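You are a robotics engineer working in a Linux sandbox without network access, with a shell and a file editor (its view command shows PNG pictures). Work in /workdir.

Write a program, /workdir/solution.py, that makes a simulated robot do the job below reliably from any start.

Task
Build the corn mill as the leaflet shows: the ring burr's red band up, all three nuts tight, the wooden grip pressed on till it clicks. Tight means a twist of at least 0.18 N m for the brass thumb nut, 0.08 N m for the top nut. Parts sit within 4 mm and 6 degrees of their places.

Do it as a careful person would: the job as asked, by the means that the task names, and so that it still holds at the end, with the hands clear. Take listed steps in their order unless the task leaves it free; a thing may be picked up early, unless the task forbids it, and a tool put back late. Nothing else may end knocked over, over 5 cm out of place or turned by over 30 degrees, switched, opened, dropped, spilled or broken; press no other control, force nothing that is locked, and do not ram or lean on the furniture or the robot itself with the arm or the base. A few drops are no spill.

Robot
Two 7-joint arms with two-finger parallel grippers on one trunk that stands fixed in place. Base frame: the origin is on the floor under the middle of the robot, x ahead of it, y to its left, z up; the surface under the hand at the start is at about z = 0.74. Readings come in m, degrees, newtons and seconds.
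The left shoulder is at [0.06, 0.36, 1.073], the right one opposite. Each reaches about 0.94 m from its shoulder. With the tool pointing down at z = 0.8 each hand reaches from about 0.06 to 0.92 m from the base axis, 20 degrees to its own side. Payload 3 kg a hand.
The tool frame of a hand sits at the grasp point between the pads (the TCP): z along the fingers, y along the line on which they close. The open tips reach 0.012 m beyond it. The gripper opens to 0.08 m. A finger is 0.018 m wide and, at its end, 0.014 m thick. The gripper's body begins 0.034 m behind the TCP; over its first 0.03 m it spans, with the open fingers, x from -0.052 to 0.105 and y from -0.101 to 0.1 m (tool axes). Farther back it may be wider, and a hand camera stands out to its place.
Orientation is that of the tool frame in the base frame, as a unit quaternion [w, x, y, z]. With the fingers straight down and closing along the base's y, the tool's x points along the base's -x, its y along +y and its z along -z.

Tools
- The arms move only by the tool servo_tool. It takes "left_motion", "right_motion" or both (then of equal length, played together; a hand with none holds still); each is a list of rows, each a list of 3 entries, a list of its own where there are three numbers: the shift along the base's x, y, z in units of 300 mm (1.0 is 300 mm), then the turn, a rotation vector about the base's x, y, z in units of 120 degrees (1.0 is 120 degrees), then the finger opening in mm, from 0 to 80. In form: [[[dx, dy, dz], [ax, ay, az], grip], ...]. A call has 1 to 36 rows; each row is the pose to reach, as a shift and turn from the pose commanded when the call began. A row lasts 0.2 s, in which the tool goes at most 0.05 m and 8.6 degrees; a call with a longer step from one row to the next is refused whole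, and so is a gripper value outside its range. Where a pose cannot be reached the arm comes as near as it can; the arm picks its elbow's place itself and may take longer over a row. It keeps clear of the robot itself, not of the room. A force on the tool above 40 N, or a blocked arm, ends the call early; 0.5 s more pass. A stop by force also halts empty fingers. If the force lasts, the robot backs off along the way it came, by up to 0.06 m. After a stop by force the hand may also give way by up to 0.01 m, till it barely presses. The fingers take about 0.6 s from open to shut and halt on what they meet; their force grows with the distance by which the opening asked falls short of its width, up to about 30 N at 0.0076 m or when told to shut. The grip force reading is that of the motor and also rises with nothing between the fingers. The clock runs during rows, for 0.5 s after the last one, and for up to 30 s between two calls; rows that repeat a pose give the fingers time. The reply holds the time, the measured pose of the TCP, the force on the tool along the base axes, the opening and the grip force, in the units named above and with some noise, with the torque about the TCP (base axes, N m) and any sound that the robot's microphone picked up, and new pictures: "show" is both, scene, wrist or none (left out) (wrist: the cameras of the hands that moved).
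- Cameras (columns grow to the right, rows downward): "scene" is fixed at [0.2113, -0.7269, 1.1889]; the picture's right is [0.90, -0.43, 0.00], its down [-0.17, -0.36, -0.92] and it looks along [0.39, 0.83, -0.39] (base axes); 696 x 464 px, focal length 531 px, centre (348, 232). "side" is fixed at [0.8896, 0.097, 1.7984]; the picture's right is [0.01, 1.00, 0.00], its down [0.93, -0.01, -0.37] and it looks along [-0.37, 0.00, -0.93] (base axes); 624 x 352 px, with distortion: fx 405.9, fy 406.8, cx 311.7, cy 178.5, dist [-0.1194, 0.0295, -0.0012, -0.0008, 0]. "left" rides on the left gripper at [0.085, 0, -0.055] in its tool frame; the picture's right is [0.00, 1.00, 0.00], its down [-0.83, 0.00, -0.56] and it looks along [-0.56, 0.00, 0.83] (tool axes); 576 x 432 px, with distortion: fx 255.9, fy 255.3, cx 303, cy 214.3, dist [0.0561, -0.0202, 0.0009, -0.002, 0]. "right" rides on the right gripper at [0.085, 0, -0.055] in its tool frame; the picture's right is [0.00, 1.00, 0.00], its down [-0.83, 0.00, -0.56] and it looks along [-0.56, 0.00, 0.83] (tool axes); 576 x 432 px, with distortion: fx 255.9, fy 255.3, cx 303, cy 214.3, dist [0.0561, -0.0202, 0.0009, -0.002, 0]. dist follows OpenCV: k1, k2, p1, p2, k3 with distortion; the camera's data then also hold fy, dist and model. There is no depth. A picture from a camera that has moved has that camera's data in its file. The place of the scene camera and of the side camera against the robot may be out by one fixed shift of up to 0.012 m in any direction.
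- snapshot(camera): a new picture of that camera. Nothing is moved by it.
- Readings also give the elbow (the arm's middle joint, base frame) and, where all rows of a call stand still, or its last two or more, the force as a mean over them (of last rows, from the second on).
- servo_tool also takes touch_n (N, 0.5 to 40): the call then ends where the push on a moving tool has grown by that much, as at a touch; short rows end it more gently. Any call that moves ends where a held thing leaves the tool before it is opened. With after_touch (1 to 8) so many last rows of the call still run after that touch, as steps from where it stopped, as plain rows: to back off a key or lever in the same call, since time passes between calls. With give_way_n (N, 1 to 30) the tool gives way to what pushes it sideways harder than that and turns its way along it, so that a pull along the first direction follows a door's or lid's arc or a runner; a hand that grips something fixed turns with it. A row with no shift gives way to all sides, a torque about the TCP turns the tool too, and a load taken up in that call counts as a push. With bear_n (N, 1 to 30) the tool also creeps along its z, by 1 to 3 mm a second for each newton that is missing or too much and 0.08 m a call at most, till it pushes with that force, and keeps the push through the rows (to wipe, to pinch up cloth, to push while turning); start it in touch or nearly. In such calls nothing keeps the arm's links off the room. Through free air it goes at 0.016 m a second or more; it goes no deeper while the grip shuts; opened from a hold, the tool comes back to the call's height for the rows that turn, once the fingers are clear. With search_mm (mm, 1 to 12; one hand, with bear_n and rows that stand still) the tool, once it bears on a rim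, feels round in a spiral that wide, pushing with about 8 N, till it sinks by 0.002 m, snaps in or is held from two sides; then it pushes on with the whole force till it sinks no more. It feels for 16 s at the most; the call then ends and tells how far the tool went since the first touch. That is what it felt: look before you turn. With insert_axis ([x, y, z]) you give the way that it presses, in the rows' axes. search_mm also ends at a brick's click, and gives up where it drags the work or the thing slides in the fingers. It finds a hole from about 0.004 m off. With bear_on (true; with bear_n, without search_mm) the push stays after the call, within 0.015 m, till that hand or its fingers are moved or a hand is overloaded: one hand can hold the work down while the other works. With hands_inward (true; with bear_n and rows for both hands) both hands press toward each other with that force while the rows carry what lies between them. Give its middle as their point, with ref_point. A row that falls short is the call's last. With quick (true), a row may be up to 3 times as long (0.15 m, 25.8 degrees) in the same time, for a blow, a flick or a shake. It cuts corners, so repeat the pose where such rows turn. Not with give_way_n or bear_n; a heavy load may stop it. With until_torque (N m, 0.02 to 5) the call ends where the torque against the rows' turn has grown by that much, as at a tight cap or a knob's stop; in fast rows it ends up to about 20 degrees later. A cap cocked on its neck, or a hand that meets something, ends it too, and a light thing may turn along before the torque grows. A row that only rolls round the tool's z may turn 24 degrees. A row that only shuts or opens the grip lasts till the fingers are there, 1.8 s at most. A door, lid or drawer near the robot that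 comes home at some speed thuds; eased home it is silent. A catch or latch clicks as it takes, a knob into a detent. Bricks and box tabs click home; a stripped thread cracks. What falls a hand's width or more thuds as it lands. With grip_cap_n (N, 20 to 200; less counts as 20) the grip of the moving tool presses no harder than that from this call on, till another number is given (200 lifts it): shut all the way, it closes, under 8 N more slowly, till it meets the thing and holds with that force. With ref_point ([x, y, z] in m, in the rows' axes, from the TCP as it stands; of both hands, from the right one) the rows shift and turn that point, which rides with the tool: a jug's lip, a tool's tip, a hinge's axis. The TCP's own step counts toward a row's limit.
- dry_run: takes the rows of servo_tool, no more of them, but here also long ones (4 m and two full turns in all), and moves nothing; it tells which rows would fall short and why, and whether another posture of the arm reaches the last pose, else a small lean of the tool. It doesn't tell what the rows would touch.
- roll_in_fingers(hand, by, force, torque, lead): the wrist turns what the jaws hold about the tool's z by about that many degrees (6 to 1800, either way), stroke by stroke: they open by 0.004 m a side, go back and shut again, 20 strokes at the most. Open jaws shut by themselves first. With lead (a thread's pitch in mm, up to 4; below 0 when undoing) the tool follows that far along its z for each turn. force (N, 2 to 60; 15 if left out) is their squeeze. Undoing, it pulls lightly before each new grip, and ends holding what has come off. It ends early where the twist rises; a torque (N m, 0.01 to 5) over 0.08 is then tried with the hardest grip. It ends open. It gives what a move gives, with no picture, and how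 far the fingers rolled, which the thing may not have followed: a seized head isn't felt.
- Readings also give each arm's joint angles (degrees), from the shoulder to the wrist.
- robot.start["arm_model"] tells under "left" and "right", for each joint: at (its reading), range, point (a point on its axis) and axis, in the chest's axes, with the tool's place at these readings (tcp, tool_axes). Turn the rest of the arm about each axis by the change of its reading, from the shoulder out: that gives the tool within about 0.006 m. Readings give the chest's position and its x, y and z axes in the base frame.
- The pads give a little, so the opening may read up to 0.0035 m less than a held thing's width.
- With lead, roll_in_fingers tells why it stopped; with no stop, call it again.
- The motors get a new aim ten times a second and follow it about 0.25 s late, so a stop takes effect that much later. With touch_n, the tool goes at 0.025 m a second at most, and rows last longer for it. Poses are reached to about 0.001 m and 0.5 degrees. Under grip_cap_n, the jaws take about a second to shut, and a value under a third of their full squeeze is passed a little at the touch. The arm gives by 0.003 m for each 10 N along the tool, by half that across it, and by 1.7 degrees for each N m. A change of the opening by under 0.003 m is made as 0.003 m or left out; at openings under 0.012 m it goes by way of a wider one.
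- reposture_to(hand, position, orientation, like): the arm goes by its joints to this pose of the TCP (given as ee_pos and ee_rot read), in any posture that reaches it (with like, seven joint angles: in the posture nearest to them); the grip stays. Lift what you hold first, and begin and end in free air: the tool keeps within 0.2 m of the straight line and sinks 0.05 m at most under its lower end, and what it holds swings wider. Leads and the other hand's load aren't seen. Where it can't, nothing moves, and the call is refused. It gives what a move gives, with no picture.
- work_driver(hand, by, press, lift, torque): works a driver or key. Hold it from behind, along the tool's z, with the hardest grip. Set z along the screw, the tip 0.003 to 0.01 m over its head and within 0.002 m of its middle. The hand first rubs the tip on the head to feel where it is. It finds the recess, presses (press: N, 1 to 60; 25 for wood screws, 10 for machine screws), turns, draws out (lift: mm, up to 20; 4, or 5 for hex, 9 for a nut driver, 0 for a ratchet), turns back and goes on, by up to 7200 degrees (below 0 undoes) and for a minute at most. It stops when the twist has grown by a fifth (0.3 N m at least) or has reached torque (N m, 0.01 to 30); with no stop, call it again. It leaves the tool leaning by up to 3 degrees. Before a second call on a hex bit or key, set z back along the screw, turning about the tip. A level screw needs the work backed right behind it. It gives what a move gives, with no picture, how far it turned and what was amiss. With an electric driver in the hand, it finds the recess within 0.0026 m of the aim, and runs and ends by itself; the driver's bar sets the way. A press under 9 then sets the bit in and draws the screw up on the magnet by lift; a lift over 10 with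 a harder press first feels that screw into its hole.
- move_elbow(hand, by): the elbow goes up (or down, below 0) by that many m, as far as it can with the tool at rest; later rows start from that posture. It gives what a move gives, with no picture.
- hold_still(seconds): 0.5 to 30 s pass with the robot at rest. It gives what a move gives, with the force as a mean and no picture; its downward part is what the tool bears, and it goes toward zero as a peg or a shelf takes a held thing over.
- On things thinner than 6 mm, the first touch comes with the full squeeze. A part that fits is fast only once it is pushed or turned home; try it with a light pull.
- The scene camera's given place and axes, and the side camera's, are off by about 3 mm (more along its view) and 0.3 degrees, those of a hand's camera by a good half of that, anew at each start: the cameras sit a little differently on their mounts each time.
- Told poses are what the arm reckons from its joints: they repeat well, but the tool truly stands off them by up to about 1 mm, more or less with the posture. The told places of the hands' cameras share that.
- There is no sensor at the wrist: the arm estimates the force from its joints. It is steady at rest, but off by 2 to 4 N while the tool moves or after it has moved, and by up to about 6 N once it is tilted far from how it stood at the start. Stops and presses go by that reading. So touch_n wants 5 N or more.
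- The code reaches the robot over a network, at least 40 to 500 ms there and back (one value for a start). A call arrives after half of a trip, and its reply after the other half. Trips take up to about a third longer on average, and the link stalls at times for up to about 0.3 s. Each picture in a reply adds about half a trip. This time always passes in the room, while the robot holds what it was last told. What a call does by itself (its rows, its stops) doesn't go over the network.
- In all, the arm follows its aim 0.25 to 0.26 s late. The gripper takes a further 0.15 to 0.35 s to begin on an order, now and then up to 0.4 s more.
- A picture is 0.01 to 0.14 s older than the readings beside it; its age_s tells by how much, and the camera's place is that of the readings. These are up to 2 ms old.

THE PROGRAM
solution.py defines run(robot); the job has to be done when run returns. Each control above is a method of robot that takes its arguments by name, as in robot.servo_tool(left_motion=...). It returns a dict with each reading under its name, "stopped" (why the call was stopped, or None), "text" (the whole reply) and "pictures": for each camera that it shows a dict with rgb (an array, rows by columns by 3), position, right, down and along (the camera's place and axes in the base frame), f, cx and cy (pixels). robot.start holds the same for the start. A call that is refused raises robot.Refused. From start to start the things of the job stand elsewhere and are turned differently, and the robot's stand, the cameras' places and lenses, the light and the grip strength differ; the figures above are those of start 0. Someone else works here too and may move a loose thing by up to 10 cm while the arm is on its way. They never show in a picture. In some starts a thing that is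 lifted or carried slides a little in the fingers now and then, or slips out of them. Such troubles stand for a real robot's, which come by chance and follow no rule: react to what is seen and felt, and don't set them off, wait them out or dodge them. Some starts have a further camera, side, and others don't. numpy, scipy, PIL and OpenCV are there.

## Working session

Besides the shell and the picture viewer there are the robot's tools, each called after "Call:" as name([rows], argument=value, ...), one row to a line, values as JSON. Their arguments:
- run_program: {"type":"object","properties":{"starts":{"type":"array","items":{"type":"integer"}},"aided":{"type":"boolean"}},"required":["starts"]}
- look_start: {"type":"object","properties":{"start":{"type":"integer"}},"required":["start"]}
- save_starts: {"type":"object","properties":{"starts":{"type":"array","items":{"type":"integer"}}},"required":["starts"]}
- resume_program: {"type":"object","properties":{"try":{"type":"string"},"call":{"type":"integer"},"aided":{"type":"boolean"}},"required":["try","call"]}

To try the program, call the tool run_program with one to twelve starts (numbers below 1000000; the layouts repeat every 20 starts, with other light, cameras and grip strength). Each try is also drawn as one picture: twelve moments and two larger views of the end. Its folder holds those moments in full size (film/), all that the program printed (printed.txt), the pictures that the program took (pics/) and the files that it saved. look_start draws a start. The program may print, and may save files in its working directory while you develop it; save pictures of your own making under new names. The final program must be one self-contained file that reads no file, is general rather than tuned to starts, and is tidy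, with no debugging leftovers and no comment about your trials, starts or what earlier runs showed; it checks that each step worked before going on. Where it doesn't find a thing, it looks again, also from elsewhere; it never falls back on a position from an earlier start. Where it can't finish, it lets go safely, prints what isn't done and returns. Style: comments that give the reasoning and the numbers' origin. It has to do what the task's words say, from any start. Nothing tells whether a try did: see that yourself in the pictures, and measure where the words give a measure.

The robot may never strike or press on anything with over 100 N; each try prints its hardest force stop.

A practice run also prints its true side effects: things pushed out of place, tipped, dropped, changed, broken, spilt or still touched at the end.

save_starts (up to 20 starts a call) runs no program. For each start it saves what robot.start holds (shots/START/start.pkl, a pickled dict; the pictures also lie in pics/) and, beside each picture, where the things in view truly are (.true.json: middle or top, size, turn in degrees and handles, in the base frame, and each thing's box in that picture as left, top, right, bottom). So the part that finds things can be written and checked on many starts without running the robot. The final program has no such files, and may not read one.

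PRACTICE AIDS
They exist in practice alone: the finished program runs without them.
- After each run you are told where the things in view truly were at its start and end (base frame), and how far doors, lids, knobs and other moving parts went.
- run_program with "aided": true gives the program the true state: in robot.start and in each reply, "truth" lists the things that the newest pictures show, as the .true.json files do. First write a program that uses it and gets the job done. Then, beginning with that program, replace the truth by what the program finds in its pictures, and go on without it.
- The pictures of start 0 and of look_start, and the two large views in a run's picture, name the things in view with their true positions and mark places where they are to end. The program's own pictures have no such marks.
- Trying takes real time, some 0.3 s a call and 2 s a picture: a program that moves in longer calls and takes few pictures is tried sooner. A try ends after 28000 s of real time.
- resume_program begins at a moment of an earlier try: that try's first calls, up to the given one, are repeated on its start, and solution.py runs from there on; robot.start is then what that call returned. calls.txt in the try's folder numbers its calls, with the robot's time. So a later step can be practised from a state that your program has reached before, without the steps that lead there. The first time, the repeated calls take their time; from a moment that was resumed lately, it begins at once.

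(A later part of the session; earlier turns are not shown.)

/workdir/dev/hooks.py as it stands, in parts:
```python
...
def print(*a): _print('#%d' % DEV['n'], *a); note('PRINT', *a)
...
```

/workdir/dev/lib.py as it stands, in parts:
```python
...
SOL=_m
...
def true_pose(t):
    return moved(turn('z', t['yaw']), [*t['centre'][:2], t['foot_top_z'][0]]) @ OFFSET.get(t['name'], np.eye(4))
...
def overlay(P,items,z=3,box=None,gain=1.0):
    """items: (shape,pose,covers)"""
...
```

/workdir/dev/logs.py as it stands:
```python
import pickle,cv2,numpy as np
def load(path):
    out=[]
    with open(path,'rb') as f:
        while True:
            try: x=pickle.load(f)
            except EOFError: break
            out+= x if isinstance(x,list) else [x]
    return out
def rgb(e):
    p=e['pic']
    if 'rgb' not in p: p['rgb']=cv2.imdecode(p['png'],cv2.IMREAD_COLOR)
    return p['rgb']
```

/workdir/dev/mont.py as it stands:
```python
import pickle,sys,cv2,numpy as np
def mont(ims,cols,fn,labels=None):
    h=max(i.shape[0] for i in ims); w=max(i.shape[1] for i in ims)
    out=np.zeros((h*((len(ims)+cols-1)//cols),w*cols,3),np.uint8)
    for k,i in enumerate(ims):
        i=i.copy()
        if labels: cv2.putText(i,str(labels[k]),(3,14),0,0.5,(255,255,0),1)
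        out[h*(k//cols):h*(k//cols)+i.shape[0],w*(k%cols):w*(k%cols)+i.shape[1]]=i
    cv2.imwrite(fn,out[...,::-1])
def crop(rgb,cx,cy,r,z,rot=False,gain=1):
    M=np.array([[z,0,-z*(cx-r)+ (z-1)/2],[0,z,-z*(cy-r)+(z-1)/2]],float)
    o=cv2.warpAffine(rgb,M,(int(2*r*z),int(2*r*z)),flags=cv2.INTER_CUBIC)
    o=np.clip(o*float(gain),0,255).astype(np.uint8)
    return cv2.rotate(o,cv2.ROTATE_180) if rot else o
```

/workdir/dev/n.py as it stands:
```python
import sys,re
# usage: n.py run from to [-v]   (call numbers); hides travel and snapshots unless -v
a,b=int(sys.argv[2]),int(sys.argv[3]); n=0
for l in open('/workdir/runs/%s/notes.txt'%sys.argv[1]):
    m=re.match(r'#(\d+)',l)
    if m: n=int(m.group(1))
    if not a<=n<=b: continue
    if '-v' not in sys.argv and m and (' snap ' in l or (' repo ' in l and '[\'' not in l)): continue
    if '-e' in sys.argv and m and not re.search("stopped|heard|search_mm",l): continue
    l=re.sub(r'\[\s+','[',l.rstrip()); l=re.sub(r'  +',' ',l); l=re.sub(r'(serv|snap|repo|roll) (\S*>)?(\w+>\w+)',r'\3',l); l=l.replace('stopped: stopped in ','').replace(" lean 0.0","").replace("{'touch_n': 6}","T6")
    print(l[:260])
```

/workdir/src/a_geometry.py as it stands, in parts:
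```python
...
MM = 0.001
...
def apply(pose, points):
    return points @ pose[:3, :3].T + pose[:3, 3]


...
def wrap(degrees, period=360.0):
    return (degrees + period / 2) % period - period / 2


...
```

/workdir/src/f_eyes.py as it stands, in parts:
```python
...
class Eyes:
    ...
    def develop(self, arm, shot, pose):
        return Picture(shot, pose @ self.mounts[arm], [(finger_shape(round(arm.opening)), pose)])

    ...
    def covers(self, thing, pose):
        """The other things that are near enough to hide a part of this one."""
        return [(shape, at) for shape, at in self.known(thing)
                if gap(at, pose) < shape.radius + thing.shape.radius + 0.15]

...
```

```bash
cd /workdir; cat > dev/re2.py <<'E'
import os
os.environ['OMP_NUM_THREADS']=os.environ['OPENBLAS_NUM_THREADS']='1'
from lib import *
import io,time
TRUE_NAME = {'drawer': 'meal drawer', 'hopper': 'copper hopper', 'thumb nut': 'brass thumb nut', 'grip': 'wooden grip', 'leaflet': 'mill leaflet'}
def thaw(data):
    class Loader(pickle.Unpickler):
        def persistent_load(self,key): return None if key in('robot','none') else SOL.__dict__[key[6:]]
    return Loader(io.BytesIO(data)).load()
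_L={}
def log(run):
    if run not in _L: _L[run]={e['n']:e for e in load('/workdir/runs/%s/log.pkl'%run) if e['n']}
    return _L[run]
def at(run,n):
    L=log(run); e=L[max(k for k in L if k<=n)]; J=thaw(e['job']); arm=next(a for a in J.arms if a.side==e['hand']); rgb(e)
    return J,arm,J.eyes.develop(arm,e['pic'],arm.pose),e
def truth(e,thing,pose=None):
    pose=thing.pose if pose is None else pose
    ts=[t for t in e['truth'] or [] if t['name']==TRUE_NAME.get(thing.name,thing.name)]
    return min(ts,key=lambda t:np.linalg.norm(np.array(t['centre'])-pose[:3,3])) if ts else None
def err(e,thing,pose=None):
    pose=thing.pose if pose is None else pose; t=truth(e,thing,pose)
    if t is None: return np.full(3,np.nan)
    mid=np.array([0,0,thing.shape.middle[2]]); return (apply(pose,mid)-apply(true_pose(t),mid))/MM
def show(J,P,things,full=True,z=1):
    return overlay(P,[(t.shape,t.pose,J.eyes.covers(t,t.pose)) for t in things],z=z if full else 430,box=(288,216,288) if full else None)[72*z:-72*z] if full else overlay(P,[(t.shape,t.pose,J.eyes.covers(t,t.pose)) for t in things],z=430)
E
cd dev; cat > /tmp/t.py <<'E'
import sys; sys.path.insert(0,'/workdir/dev')
from re2 import *
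for run in('019_start229','019_start225'):
    out=[]
    for n,e in log(run).items():
        if 'top_nut' in e['where']:
            T={t['name']:t for t in e['truth']}
            if 'top nut' in T and 'spindle' in T: out.append('%d:%d(z%.0f c%d)'%(n,wrap(T['spindle']['yaw']-T['top nut']['yaw']),(T['top nut']['foot_top_z'][0]-.74)*1000,wrap(T['crank']['yaw']-T['mill body']['yaw'])))
    print(run,' '.join(out))
ims=[];lab=[]
for run,n in(('019_start229',541),('019_start229',682),('019_start229',701),('019_start225',324),('019_start225',471),('019_start225',676)):
    J,arm,P,e=at(run,n); ims.append(show(J,P,[J.mill]+([J.crank,J.top_nut] if n>400 else []))); lab.append('%s %d %s'%(run,e['n'],e['where'][-30:]))
mont(ims,3,'/workdir/v/a.png',lab)
E
python /tmp/t.py; python n.py 019_start229 668 702 | grep -v "set_grip\|unload"; python n.py 019_start225 305 345 | grep -v set_grip
```

```text
019_start229 421:-4(z187 c2) 424:-4(z187 c2) 434:-126(z186 c1) 443:113(z185 c1) 452:-8(z185 c0) 461:-129(z184 c0) 470:110(z183 c0) 479:-12(z183 c0) 488:-132(z182 c0) 497:107(z181 c-1) 506:-28(z181 c-19) 515:-23(z180 c113) 528:-14(z180 c31) 541:-14(z180 c-58) 549:-14(z180 c-58) 552:-14(z180 c-58) 562:-14(z180 c62) 571:-14(z180 c-177) 576:-14(z180 c-177) 579:-14(z180 c-177) 589:-13(z180 c-62) 602:-4(z180 c-136) 615:-4(z180 c132) 624:-5(z180 c17) 632:-5(z180 c17) 635:-5(z180 c17) 645:-5(z180 c139) 654:-4(z180 c-99) 668:-5(z181 c174) 681:-4(z180 c88) 687:-4(z180 c88) 690:-4(z180 c88) 700:-4(z180 c-150) 709:-4(z180 c-150) 712:-4(z180 c-150) 722:-4(z181 c-29) 728:-4(z181 c-29) 731:-4(z181 c-29) 741:-5(z181 c91) 750:-5(z181 c91) 753:-5(z181 c91) 763:-4(z181 c-149)
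019_start225 431:-22(z186 c0) 434:-22(z186 c0) 444:-143(z186 c1) 453:94(z185 c1) 462:-28(z185 c0) 471:-150(z184 c0) 479:-150(z184 c0) 482:-150(z184 c0) 492:88(z183 c0) 501:-34(z182 c0) 510:-156(z182 c-1) 519:81(z181 c-2) 528:-48(z181 c-16) 537:-41(z181 c122) 550:-32(z180 c44) 563:-31(z180 c-44) 576:-30(z180 c-132) 581:-30(z180 c-132) 584:-30(z180 c-132) 594:-30(z180 c-10) 607:-30(z180 c-98) 620:-30(z180 c174) 628:-30(z180 c174) 631:-30(z180 c174) 641:-30(z180 c-71) 650:-30(z181 c50) 663:-28(z180 c-41) 675:-29(z180 c-131) 681:-29(z180 c-131) 684:-29(z180 c-131) 694:-29(z181 c-7) 707:-28(z180 c-90) 716:-28(z180 c-90) 719:-28(z180 c-90) 729:-28(z181 c30) 735:-28(z181 c30) 738:-28(z181 c30) 748:-29(z180 c151) 757:-29(z180 c151) 760:-29(z180 c151) 770:-28(z180 c-90)
 measure_mill mill body [466.6 25.2 739.9] yaw 177.2 ERR[1.2 0.4 -0.1] dyaw 0.2 sup (2.0s)
 measure_rise top nut [-0.7 0.3 181.4] yaw -0.0 lean 1.0 ERR[0.6 0.2 0.3] trueyaw 103.0 sup 0.18/121 0.20/139 0.61/148 (0.1s)
#669 t1478 crank_follows>centre_on l p[0.4 0.5 200.5] yaw -150 lean 0 F[1.0 -0.6 1.3] w35.7
 measure_crank crank [-0.6 1.0 169.9] yaw -105.3 lean 22.3 ERR[2.2 0.5 4.0]!! dyaw 80.8 truetilt 3 trueyaw -9.0 sup 0.40/30 (0.9s)
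#671 t1482 tighten_top_nut>hard_stroke l p[-0.3 -1.1 200.6] yaw -150 lean 1 F[1.0 7.0 1.3] w24.7
#672 t1484 tighten_top_nut>hard_stroke l p[-1.8 -1.3 196.8] yaw -150 lean 1 F[2.5 0.7 23.7] w24.8 {'bear_n': 25}
#673 t1488 hard_stroke>roll l p[-1.9 -2.1 195.3] yaw 120 lean 1 F[2.2 0.3 21.2] w24.7 {'bear_n': 25}
#677 t1491 tighten_top_nut>hard_stroke l p[-1.4 -0.1 195.4] yaw 120 lean 1 F[-0.5 -0.8 3.5] w24.7
#679 t1494 hard_stroke>roll l p[-0.2 0.4 194.1] yaw -150 lean 1 F[-1.2 -1.0 0.9] w35.7
 measure_mill mill body [467.0 25.4 740.0] yaw 177.1 ERR[0.8 0.2 -0.0] dyaw 0.1 sup (2.5s)
 measure_rise top nut [-0.2 0.5 180.8] yaw -0.0 lean 0.4 ERR[-0.1 0.2 0.8] trueyaw 17.0 sup 0.21/110 0.56/136 0.22/150 (0.1s)
#682 t1499 crank_follows>centre_on l p[0.3 1.1 199.2] yaw -150 lean 0 F[0.2 -0.3 0.3] w35.7
 measure_crank crank [-0.6 1.0 169.9] yaw -105.3 lean 22.3 ERR[-1.2 -2.0 4.1]!! dyaw 166.8 truetilt 3 trueyaw -95.0 sup 0.11/170 (1.0s)
PRINT Trouble: the crank doesn't show on the spindle.
#683 t1501 serv recover l p[-0.3 0.6 215.6] yaw -150 lean 0 F[0.0 -0.7 1.1] w35.7 {'touch_n': 15}
 PLAN top nut left hold 0 cost 6.6
 measure_mill mill body [466.9 25.0 739.9] yaw 177.1 ERR[0.9 0.6 -0.1] dyaw 0.1 sup (2.8s)
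#688 t1518 surround>advance l p[0.3 0.7 227.7] yaw -135 lean 0 F[-0.5 -1.0 1.2] w38.7 T6
 measure_mill mill body [466.6 24.6 739.8] yaw 177.1 ERR[1.2 1.0 -0.2] dyaw 0.1 sup (1.4s)
#691 t1522 surround>advance l p[-0.4 0.2 199.1] yaw -135 lean 0 F[-0.7 -0.8 0.5] w38.7 T6
#692 t1523 reach>surround l p[-0.5 0.5 200.2] yaw -135 lean 0 F[-0.6 -0.3 1.1] w38.7
#694 t1525 tighten_top_nut>stroke l p[-0.6 0.2 200.1] yaw -135 lean 0 F[0.6 -1.6 7.5] w25.0
#695 t1528 stroke>roll l p[-1.3 0.1 200.2] yaw -15 lean 1 F[-0.3 -0.0 9.2] w25.0
#696 t1529 tighten_top_nut>stroke l p[-0.7 0.1 200.3] yaw -15 lean 1 F[-1.0 1.1 3.4] w25.0
#698 t1533 stroke>roll l p[0.2 -0.2 199.7] yaw -135 lean 0 F[-0.1 -0.7 2.1] w36.0
 measure_mill mill body [467.0 24.9 740.0] yaw 177.2 ERR[0.8 0.7 0.0] dyaw 0.2 sup (2.4s)
 measure_rise top nut [-1.2 0.3 181.4] yaw -135.0 lean 1.1 ERR[0.6 0.5 1.4] trueyaw 138.0 sup 0.20/108 0.19/112 0.61/144 (0.1s)
#701 t1538 crank_follows>centre_on l p[-1.4 0.3 200.3] yaw -135 lean 0 F[-0.3 -0.4 1.0] w36.0
 measure_crank crank [-0.6 1.0 169.9] yaw -105.3 lean 22.3 ERR[2.4 1.6 4.1]!! dyaw 44.9 truetilt 3 trueyaw 27.0 sup 0.13/42 (0.8s)
PRINT Trouble: the crank doesn't show on the spindle.
#702 t1540 serv recover l p[-1.7 0.1 214.7] yaw -135 lean 0 F[0.1 0.0 1.1] w36.0 {'touch_n': 15}
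 PLAN top nut right hold 0 cost 6.5
#305 t702 reach>surround l p[64.0 -0.4 172.9] yaw 15 lean 1 F[0.1 0.7 2.2] w38.8
#306 t754 roll tighten_thumb_nut l p[64.6 -0.6 171.5] yaw 14 lean 1 F[0.6 0.8 -0.5] w39.5 q[29 7 12 137 -2 36 -27] {'by': 720, 'lead': 1.0, 'torque': 0.25} ['fingers rolled: 720.0', 'strokes: 6']
 measure_mill mill body [434.6 93.4 739.9] yaw -84.3 ERR[-0.1 0.3 -0.1] dyaw -0.3 sup (0.6s)
 measure_rise thumb nut [63.8 -0.6 154.5] yaw 15.0 lean 0.5 ERR[0.1 -0.6 0.4] trueyaw -115.0 sup 0.23/120 0.69/125 0.14/128 (0.1s)
#310 t758 tighten_thumb_nut>centre_on l p[63.8 -0.6 172.2] yaw 15 lean 0 F[1.8 1.1 1.7] w39.5
#311 t809 roll tighten_thumb_nut l p[64.1 -0.6 169.2] yaw 15 lean 1 F[0.4 0.5 0.6] w38.8 q[22 8 18 136 -5 36 -25] {'by': 720, 'lead': 1.0, 'torque': 0.25} ['fingers rolled: 720.0', 'strokes: 6']
 measure_mill mill body [434.5 93.3 739.9] yaw -84.2 ERR[0.1 0.1 -0.1] dyaw -0.2 sup (0.8s)
 measure_rise thumb nut [63.8 -0.4 152.6] yaw 0.0 lean 0.4 ERR[0.3 -0.5 0.6] trueyaw -115.0 sup 0.19/119 0.67/124 0.13/129 (0.1s)
#315 t814 tighten_thumb_nut>centre_on l p[64.0 -0.1 170.3] yaw 15 lean 0 F[0.7 -0.9 1.3] w38.8
#316 t879 roll tighten_thumb_nut l p[64.2 -0.8 169.0] yaw 166 lean 0 F[1.9 -1.3 2.0] w39.2 q[-34 29 75 134 -40 46 -209] {'by': 720, 'lead': 1.0, 'torque': 0.25} ['fingers rolled: 720.0', 'strokes: 8']
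 measure_mill mill body [433.1 94.2 740.1] yaw -84.5 ERR[-2.3 -0.1 0.1] dyaw 0.5 sup (1.0s)
 measure_rise thumb nut [64.2 0.3 149.0] yaw 0.0 lean 0.4 ERR[-1.4 -0.2 -0.9] trueyaw -133.0 sup 0.42/109 0.18/122 0.17/127 (0.1s)
#320 t883 tighten_thumb_nut>centre_on l p[65.2 -0.4 166.0] yaw 166 lean 0 F[1.1 1.2 0.7] w39.2
#321 t953 roll tighten_thumb_nut l p[66.6 -0.1 166.3] yaw -7 lean 0 F[0.1 -0.6 1.5] w39.5 q[1 10 40 136 -10 36 -42] {'by': 720, 'lead': 1.0, 'torque': 0.25} ['fingers rolled: 534.0', 'strokes: 7', 'stopped: the twist at the wrist rose to the torque asked for']
 search mill body LOST [433.1 94.2 740.1] yaw -84.5 ERR[-2.3 -0.1 0.1] dyaw 0.5
 search took 3s
 measure_mill mill body LOST [433.1 94.2 740.1] yaw -84.5 ERR[-2.3 -0.1 0.1] dyaw 0.5 sup (3.0s)
PRINT Trouble: the mill isn't where it was.
#325 t962 serv recover l p[66.6 -0.3 215.4] yaw -7 lean 0 F[0.3 2.1 0.0] w39.5 {'touch_n': 15}
 search mill body [434.4 91.9 740.0] yaw -84.7 ERR[0.2 1.0 0.0] dyaw 0.3
 search took 3s
 PLAN thumb nut right hold 0 cost 3.8
 measure_mill mill body [434.8 91.7 739.9] yaw -84.9 ERR[0.4 1.3 -0.1] dyaw 0.1 sup (0.9s)
#338 t991 surround>advance r p[63.3 -0.6 193.5] yaw -135 lean 0 F[0.1 -0.9 1.1] w38.8 T6
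 measure_mill mill body [434.5 91.7 739.8] yaw -85.0 ERR[0.3 1.0 -0.2] dyaw 0.0 sup (0.7s)
#341 t995 surround>advance r p[64.1 0.2 166.0] yaw -135 lean 0 F[-0.8 -1.1 0.3] w38.8 T6
#342 t996 reach>surround r p[64.1 -1.0 165.9] yaw -135 lean 1 F[-0.4 -1.1 0.0] w38.8
#343 t1047 roll tighten_thumb_nut r p[64.0 -1.0 166.0] yaw -38 lean 1 F[-0.6 -0.8 1.2] w39.5 q[10 16 36 128 -16 40 -180] {'by': 720, 'lead': 1.0, 'torque': 0.25} ['fingers rolled: 264.0', 'strokes: 7', 'stopped: the twist at the wrist rose to the torque asked 
```

```bash
cd /workdir && wc -l src/*.py dev/*.py && cat dev/build.sh && cat src/a_geometry.py src/b_shapes.py
```

```text
   108 src/a_geometry.py
   254 src/b_shapes.py
   209 src/c_arms.py
   265 src/d_planner.py
   230 src/e_fit.py
   258 src/f_eyes.py
   278 src/g_porter.py
   401 src/h_job.py
    51 dev/base.py
    27 dev/cam.py
    16 dev/collect.py
    42 dev/cover.py
    59 dev/exp.py
   132 dev/hooks.py
    33 dev/kin.py
    40 dev/lib.py
    13 dev/logs.py
   101 dev/mock.py
    14 dev/mont.py
    11 dev/n.py
    13 dev/pad.py
    26 dev/re2.py
    61 dev/refine.py
    19 dev/replay.py
     7 dev/short.py
    37 dev/surveys.py
    17 dev/t1.py
    10 dev/t10.py
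    21 dev/t2.py
    13 dev/t3.py
    13 dev/t4.py
    11 dev/t5.py
     9 dev/t6.py
    11 dev/t7.py
     8 dev/t8.py
     9 dev/t9.py
    22 dev/top.py
  2849 total
#!/bin/sh
cd /workdir
cat src/*.py > solution.py
[ "$1" = dev ] && cat dev/hooks.py >> solution.py
python -m py_compile solution.py && wc -l solution.py
"""Build the corn mill of the leaflet with a two-armed robot."""
import math
import re
from collections import Counter
from contextlib import suppress
from dataclasses import dataclass
from functools import cached_property, lru_cache, partial
from itertools import pairwise, product

import cv2
import numpy as np
from scipy import ndimage
from scipy.sparse.csgraph import dijkstra
from scipy.spatial.transform import Rotation

MM = 0.001
TABLE = 0.74  # height of the work top
UP = np.array([0.0, 0.0, 1.0])


# ---------------------------------------------------------------- poses (4 x 4 matrices, metres)

def turn(axis, degrees):
    """A pure rotation about one of the axes "x", "y", "z"."""
    pose = np.eye(4)
    pose[:3, :3] = Rotation.from_euler(axis, degrees, degrees=True).as_matrix()
    return pose


def shift(x=0.0, y=0.0, z=0.0):
    """A pure translation, given in mm like all sizes of the parts."""
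    pose = np.eye(4)
    pose[:3, 3] = np.array([x, y, z]) * MM
    return pose


def moved(pose, offset):
    """The pose, shifted along the base's axes."""
    result = pose.copy()
    result[:3, 3] += offset
    return result


def raised(pose, mm):
    return moved(pose, UP * mm * MM)


def spun(pose, degrees, centre):
    """The pose, turned about the vertical through a point."""
    return moved(turn("z", degrees) @ moved(pose, -centre), centre)


def on_table(x, y, yaw=0.0):
    return moved(turn("z", yaw), [x, y, TABLE])


def inverse(pose):
    result = np.eye(4)
    result[:3, :3] = pose[:3, :3].T
    result[:3, 3] = -pose[:3, :3].T @ pose[:3, 3]
    return result


def apply(pose, points):
    return points @ pose[:3, :3].T + pose[:3, 3]


def yaw_of(pose):
    return math.degrees(math.atan2(pose[1, 0], pose[0, 0]))


def lean_of(pose):
    """Degrees between the pose's z and the vertical."""
    return math.degrees(math.acos(np.clip(pose[2, 2], -1, 1)))


def wrap(degrees, period=360.0):
    return (degrees + period / 2) % period - period / 2


def rotation_between(start, end):
    """Rotation vector (degrees, base axes) that turns one pose's axes into the other's."""
    return Rotation.from_matrix(end[:3, :3] @ start[:3, :3].T).as_rotvec(degrees=True)


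def gap(a, b):
    return float(np.linalg.norm(a[:3, 3] - b[:3, 3]))


def unit(vectors):
    return vectors / np.maximum(np.linalg.norm(vectors, axis=-1, keepdims=True), 1e-12)


def across(direction):
    """Two unit vectors at right angles to a direction and to each other."""
    return np.linalg.svd(direction[None])[2][1:]


def hand_down(yaw=0.0, tilt=0.0):
    """Fingers down; at yaw 0 the camera is on the robot's side. A positive tilt lifts the camera over the fingers."""
    return turn("z", yaw) @ turn("y", tilt + 180)


def between(start, end, share):
    """The pose that lies that share of the straight way from one pose to another."""
    pose = moved(start, share * (end[:3, 3] - start[:3, 3]))
    pose[:3, :3] = Rotation.from_rotvec(share * rotation_between(start, end), degrees=True).as_matrix() @ start[:3, :3]
    return pose
# ---------------------------------------------------------------- solids
# Each solid gives its signed distance (for clearances and for what hides what) and its edges as seen from an eye.

def line(start, end, step):
    """Points along a straight edge, with their tangents."""
    start, end = np.asarray(start, float), np.asarray(end, float)
    count = max(1, round(np.linalg.norm(end - start) / step))
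    share = (np.arange(count)[:, None] + 0.5) / count
    return np.c_[start + share * (end - start), np.tile(unit(end - start), (count, 1))]


class Box:
    def __init__(self, x, y, z):
        self.low, self.high = np.array([x, y, z], float).T * MM
        self.centre, self.half = (self.low + self.high) / 2, (self.high - self.low) / 2

    def distance(self, points):
        over = np.abs(points - self.centre) - self.half
        return np.linalg.norm(np.maximum(over, 0), axis=-1) + np.minimum(over.max(-1), 0)

    def edges(self, eye, step):
        return np.vstack([line(*(self.centre + self.half * np.roll([end, a, b], axis) for end in (-1, 1)), step)
                          for axis, a, b in product(range(3), (-1, 1), (-1, 1))])


class Lathe:
    """A turned solid. Its closed profile of (radius, height) points runs up the outside and down the inside."""

    def __init__(self, profile):
        self.profile = np.array(profile, float) * MM
        reach, heights = self.profile[:, 0].max(), self.profile[:, 1]
        self.low, self.high = np.array([[-reach, -reach, heights.min()], [reach, reach, heights.max()]])
        sides = np.stack([self.profile, np.roll(self.profile, -1, 0)], 1)
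        self.sides = sides[sides[:, :, 0].max(1) > 0]

    def distance(self, points):
        r, z = np.hypot(points[..., 0], points[..., 1])[..., None], points[..., 2:]
        (r0, z0), (dr, dz) = self.sides[:, 0].T, (self.sides[:, 1] - self.sides[:, 0]).T
        share = np.clip(((r - r0) * dr + (z - z0) * dz) / (dr * dr + dz * dz), 0, 1)
        nearest = np.sqrt(((r - r0 - share * dr) ** 2 + (z - z0 - share * dz) ** 2).min(-1))
        crossed = ((z0 > z) != (z0 + dz > z)) & (r < r0 + (z - z0) * dr / np.where(dz == 0, 1, dz))
        return np.where(crossed.sum(-1) % 2, -nearest, nearest)

    def edges(self, eye, step):
        found = []
        for r, z in self.profile[self.profile[:, 0] > 0]:
            a = np.linspace(0, 2 * np.pi, max(8, round(2 * np.pi * r / step)), endpoint=False)
            found.append(np.c_[r * np.cos(a), r * np.sin(a), z + 0 * a, -np.sin(a), np.cos(a), 0 * a])
        for (r0, z0), (r1, z1) in self.sides[self.sides[:, 1, 1] - self.sides[:, 0, 1] > 1.5 * MM]:
            # The two lines along which the line of sight grazes this band of the outside.
            cosine = (r0 + (r1 - r0) / (z1 - z0) * (eye[2] - z0)) / max(np.hypot(eye[0], eye[1]), 1e-6)
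            for sign in (-1, 1) if abs(cosine) < 1 else ():
                a = math.atan2(eye[1], eye[0]) + sign * math.acos(cosine)
                c, s = math.cos(a), math.sin(a)
                found.append(line([r0 * c, r0 * s, z0], [r1 * c, r1 * s, z1], step))
        return np.vstack(found)


class Hexagon:
    """An upright six-sided prism with two flats across x."""

    def __init__(self, across_flats, bottom, top):
        self.half, self.bottom, self.top = across_flats / 2 * MM, bottom * MM, top * MM
        angles = np.radians([0, 60, 120])
        self.normals = np.array([np.cos(angles), np.sin(angles)])
        reach = self.half / math.cos(math.pi / 6)
        self.low, self.high = np.array([[-self.half, -reach, self.bottom], [self.half, reach, self.top]])

    def distance(self, points):
        sideways = np.abs(points[..., :2] @ self.normals).max(-1) - self.half
        return np.maximum(sideways, np.maximum(self.bottom - points[..., 2], points[..., 2] - self.top))

    def edges(self, eye, step):
        angles = np.radians(np.arange(30, 391, 60))
        corners = np.c_[np.cos(angles), np.sin(angles)] * self.high[1]
        return np.vstack([line([*a, z], [*b, z], step) for a, b in pairwise(corners) for z in (self.bottom, self.top)]
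                         + [line([*a, self.bottom], [*a, self.top], step) for a in corners[1:]])


class Placed:
    """A solid, put at a pose."""

    def __init__(self, solid, pose):
        self.solid, self.pose, self.back = solid, pose, inverse(pose)
        corners = apply(pose, corners_of(solid))
        self.low, self.high = corners.min(0), corners.max(0)

    def distance(self, points):
        return self.solid.distance(apply(self.back, points))

    def edges(self, eye, step):
        found = self.solid.edges(apply(self.back, eye), step)
        return np.c_[apply(self.pose, found[:, :3]), found[:, 3:] @ self.pose[:3, :3].T]


class Lines:
    """Bare straight edges, which hide nothing."""

    def __init__(self, ends):
        self.ends = np.array(ends, float) * MM
        self.middle = self.ends.mean((0, 1))

    def edges(self, eye, step):
        return np.vstack([line(start, end, step) for start, end in self.ends])

    @staticmethod
    def hides(points, eye, margin):
        return np.zeros(len(points), bool)


def corners_of(solid):
    return np.array(list(product(*zip(solid.low, solid.high))))


def rod(radius, bottom, top, x=0):
    solid = Lathe([(0, bottom), (radius, bottom), (radius, top), (0, top)])
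    return Placed(solid, shift(x)) if x else solid


class Shape:
    """Solids, less holes, plus solids that stand in the holes."""

    def __init__(self, solids, holes=(), inserts=()):
        self.solids, self.holes, self.inserts = list(solids), list(holes), list(inserts)
        self.low = np.min([s.low for s in self.solids], 0)
        self.high = np.max([s.high for s in self.solids], 0)
        self.middle = (self.low + self.high) / 2
        self.radius = float(np.linalg.norm(self.high - self.low) / 2)

    def distance(self, points):
        result = np.min([s.distance(points) for s in self.solids], 0)
        for hole in self.holes:
            # The 0.3 mm keep a hole that ends flush with a face from leaving a skin there.
            result = np.maximum(result, 0.3 * MM - hole.distance(points))
        for insert in self.inserts:
            result = np.minimum(result, insert.distance(points))
        return result

    def seams(self, eye, step):
        found = np.vstack([s.edges(eye, step) for s in self.solids + self.holes + self.inserts])
        return found[np.abs(self.distance(found[:, :3])) < 0.4 * MM]

    def edges(self, eye, step):
        """The seams that show in a picture: where the surface bends by some 20 degrees, or the sight grazes it."""
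        found = self.seams(eye, step)
        points, tangents = found[:, :3], found[:, 3:]
        side = unit(np.cross(tangents, eye - points))
        depth = np.cross(side, tangents)
        here, *around = self.distance(points + 0.5 * MM * np.array([0 * side, side, -side, depth, -depth]))
        rises = (np.array(around) - here) / (0.5 * MM)
        return found[(np.abs(rises.sum(0)) > 0.4) | (rises[2:].min(0) > -0.1)]

    @cached_property
    def outline(self):
        """Points on the seams. Two shapes that collide have such points of one inside the other."""
        points = np.vstack([self.seams(eye, 6 * MM)[:, :3] for eye in np.eye(3)])
        return np.unique(points.round(4), axis=0)

    @cached_property
    def hulls(self):
        return [solid.edges(np.ones(3), 8 * MM)[:, :3] for solid in self.solids]

    @cached_property
    def inside(self):
        """Points within the shape: wherever they show in a picture, it has the shape's colour."""
        step = max(2.5 * MM, self.radius / 16)
        points = np.vstack([list(product(*map(np.arange, solid.low + 1.5 * MM, solid.high, [step] * 3)))
                            for solid in self.solids])
        return points[self.distance(points) < -1.2 * MM]

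    def nearest(self, points, far):
        """The least distance of the points from the shape, up to `far`."""
        points = points[((points > self.low - far) & (points < self.high + far)).all(1)]
        return min(far, self.distance(points).min()) if len(points) else far

    def hides(self, points, eye, margin):
        """Which rays to the eye come within `margin` of the shape. Each is walked in steps as long as it is free."""
        way = unit(eye - points)
        with np.errstate(divide="ignore", invalid="ignore"):
            a, b = (self.low - margin - points) / way, (self.high + margin - points) / way
        walked = np.maximum(np.nanmax(np.minimum(a, b), 1), 1.2 * MM)
        leaves = np.minimum(np.nanmin(np.maximum(a, b), 1), np.linalg.norm(eye - points, axis=1))
        hidden = np.zeros(len(points), bool)
        for count in range(24):
            going = np.flatnonzero((walked < leaves) & ~hidden)
            if not len(going):
                break
            free = self.distance(points[going] + way[going] * walked[going, None])
            hidden[going] = free < margin
            walked[going] += np.maximum(free - margin, (1 + 0.25 * count) * MM)
        return hidden


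# ---------------------------------------------------------------- the kit
# Sizes in mm, measured in close pictures. Each part's origin is at the bottom of its main axis. The body's x runs
# along its two posts and its drawer opening faces -y.

BODY = Shape(
    [Box((-88, 88), (-115, 70), (0, 12)), Box((-76, 76), (-58, 58), (14, 85))],
    [Lathe([(0, 47), (22.25, 47), (22.25, 67), (27.75, 67), (27.75, 85), (0, 85)]), Box((-31, 31), (-58, 45), (14, 47))],
    [Lathe([(5.25, 50), (9, 50), (9, 64), (5.25, 64)])])
POST = Shape([Lathe([(0, 0), (9, 0), (9, 3), (6, 3), (6, 53), (2.85, 53), (2.85, 76), (0, 76)])])
POST_X = 64  # the two posts stand on the body, this far from the spindle
DRAWER = Shape(
    [Box((-27.6, 27.6), (0, 98), (0, 30.3)), Box((-35.6, 35.6), (-11.5, 0), (0, 36)),
     Placed(Lathe([(0, 11.5), (4, 11.5), (4, 22), (9.7, 22), (9.7, 31.5), (0, 31.5)]), shift(z=18.5) @ turn("x", 90))],
    [Box((-23.8, 23.8), (4, 94), (4, 30.3))])
PEG_BLOCK = Shape([Box((-30, 30), (-30, 30), (0, 20.7))])
SPINDLE = Shape([Lathe([(0, 0), (4, 0), (4, 15), (8, 15), (8, 17.5), (4, 17.5), (4, 130), (2.85, 130), (2.85, 143),
                        (0, 143)])])
CONE = Shape([Lathe([(0, 0), (17.6, 0), (17.6, 2), (11, 15), (11, 29), (0, 29)])], [Hexagon(10, 0, 29)])
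RING = Shape([Lathe([(21, 0), (27.2, 0), (27.2, 26), (26, 28), (21, 28), (17, 11.5)])])
HOPPER = Shape([Lathe([(28, 0), (31.7, 0), (31.7, 12), (26, 12), (49, 36), (49, 51), (45.8, 51), (45.8, 35.7),
                       (21.5, 9.5), (28, 9.5)])])
BRIDGE = Shape([Box((-78, 78), (-11, 11), (0, 12))],
               [rod(4.75, 0, 12), rod(3.9, 0, 12, -POST_X), rod(3.9, 0, 12, POST_X)])
THUMB_NUT = Shape([Lathe([(3.4, 0), (8.3, 0), (8.3, 4.5), (12.6, 4.5), (12, 14.8), (3.4, 14.8)])])
SPACER = Shape([Lathe([(4.5, 0), (9.5, 0), (9.5, 20), (5.5, 20), (4.5, 19)])])
CRANK_ARM = 78  # from the crank's hexagon to its peg
PEG = Shape([rod(3, 10, 21.3)])
CRANK = Shape([rod(12, 0, 10), Box((0, CRANK_ARM), (-7.8, 7.8), (0, 10)), rod(11, 0, 10, CRANK_ARM),
               Placed(*PEG.solids, shift(CRANK_ARM))], [Hexagon(7.75, 0, 10)])
TOP_NUT = Shape([Lathe([(3, 0.8), (12.7, 0.8), (13, 13.5), (11, 17.7), (0, 20), (0, 14), (3, 14)])])
GRIP = Shape([Lathe([(3, 0), (10.5, 0), (12.2, 7), (13.7, 16), (14, 22), (13.1, 27.5), (11, 31), (0, 33), (0, 14),
                     (3, 14)])])
# The leaflet's board leans back by 25 degrees from its foot edge, on a stand.
LEAFLET = Shape([Placed(Box((-210, 210), (0, 3), (0, 293)), turn("x", -25)), Box((-195, 195), (100, 193), (0, 180))])
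WALL = Shape([Box((0, 100), (-900, 900), (0, 900))])


@lru_cache(maxsize=None)
def finger_shape(opening):
    """Both fingers in the tool's axes, at an opening in whole mm. Behind its pad each finger slants outward."""
    return Shape(Box((-half, half), sorted([side * (opening / 2 + near), side * (opening / 2 + far)]), z)
                 for side in (-1, 1)
                 for half, near, far, z in ((9, 0, 14.5, (-6.5, 12)), (9, 9, 19.5, (-12, -6.5)),
                                            (9.5, 12, 23, (-18, -12)), (10.5, 13, 27, (-34, -18))))


def pad_edges(opening):
    """The four edges of each black finger tip that the hand's own camera sees sharply."""
    edges = [((9.05, 2.5, 9.2), (9.05, 9, 9.2)), ((-8.25, 2.5, -5.9), (-8.25, 7.5, -5.9)),
             ((9.15, 9.35, 8), (9.15, 9.35, -4.5)), ((6.75, 7.95, -6.25), (-6.25, 7.95, -6.25))]
    return Lines([[(x, side * (opening / 2 + y), z) for x, y, z in edge] for edge in edges for side in (-1, 1)])


@lru_cache(maxsize=None)
def hand_shape(opening):
    return Shape([Box((-19.5, 19.5), (-103, 103), (-105, -34)), Box((-32, 32), (-45, 45), (-110, -66)),  # palm
                  Box((-52, -28), (-17, 17), (-80, -44)),  # the block on its back
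                  Box((75, 110), (-13, 13), (-82, -48)),  # the camera and its stalk
                  Placed(rod(6, 0, 54), shift(30, 0, -95) @ turn("y", 68)),
                  Box((-30, 30), (-90, 90), (-150, -110)), rod(46, -250, -110),  # wrist
                  *finger_shape(opening).solids])
```

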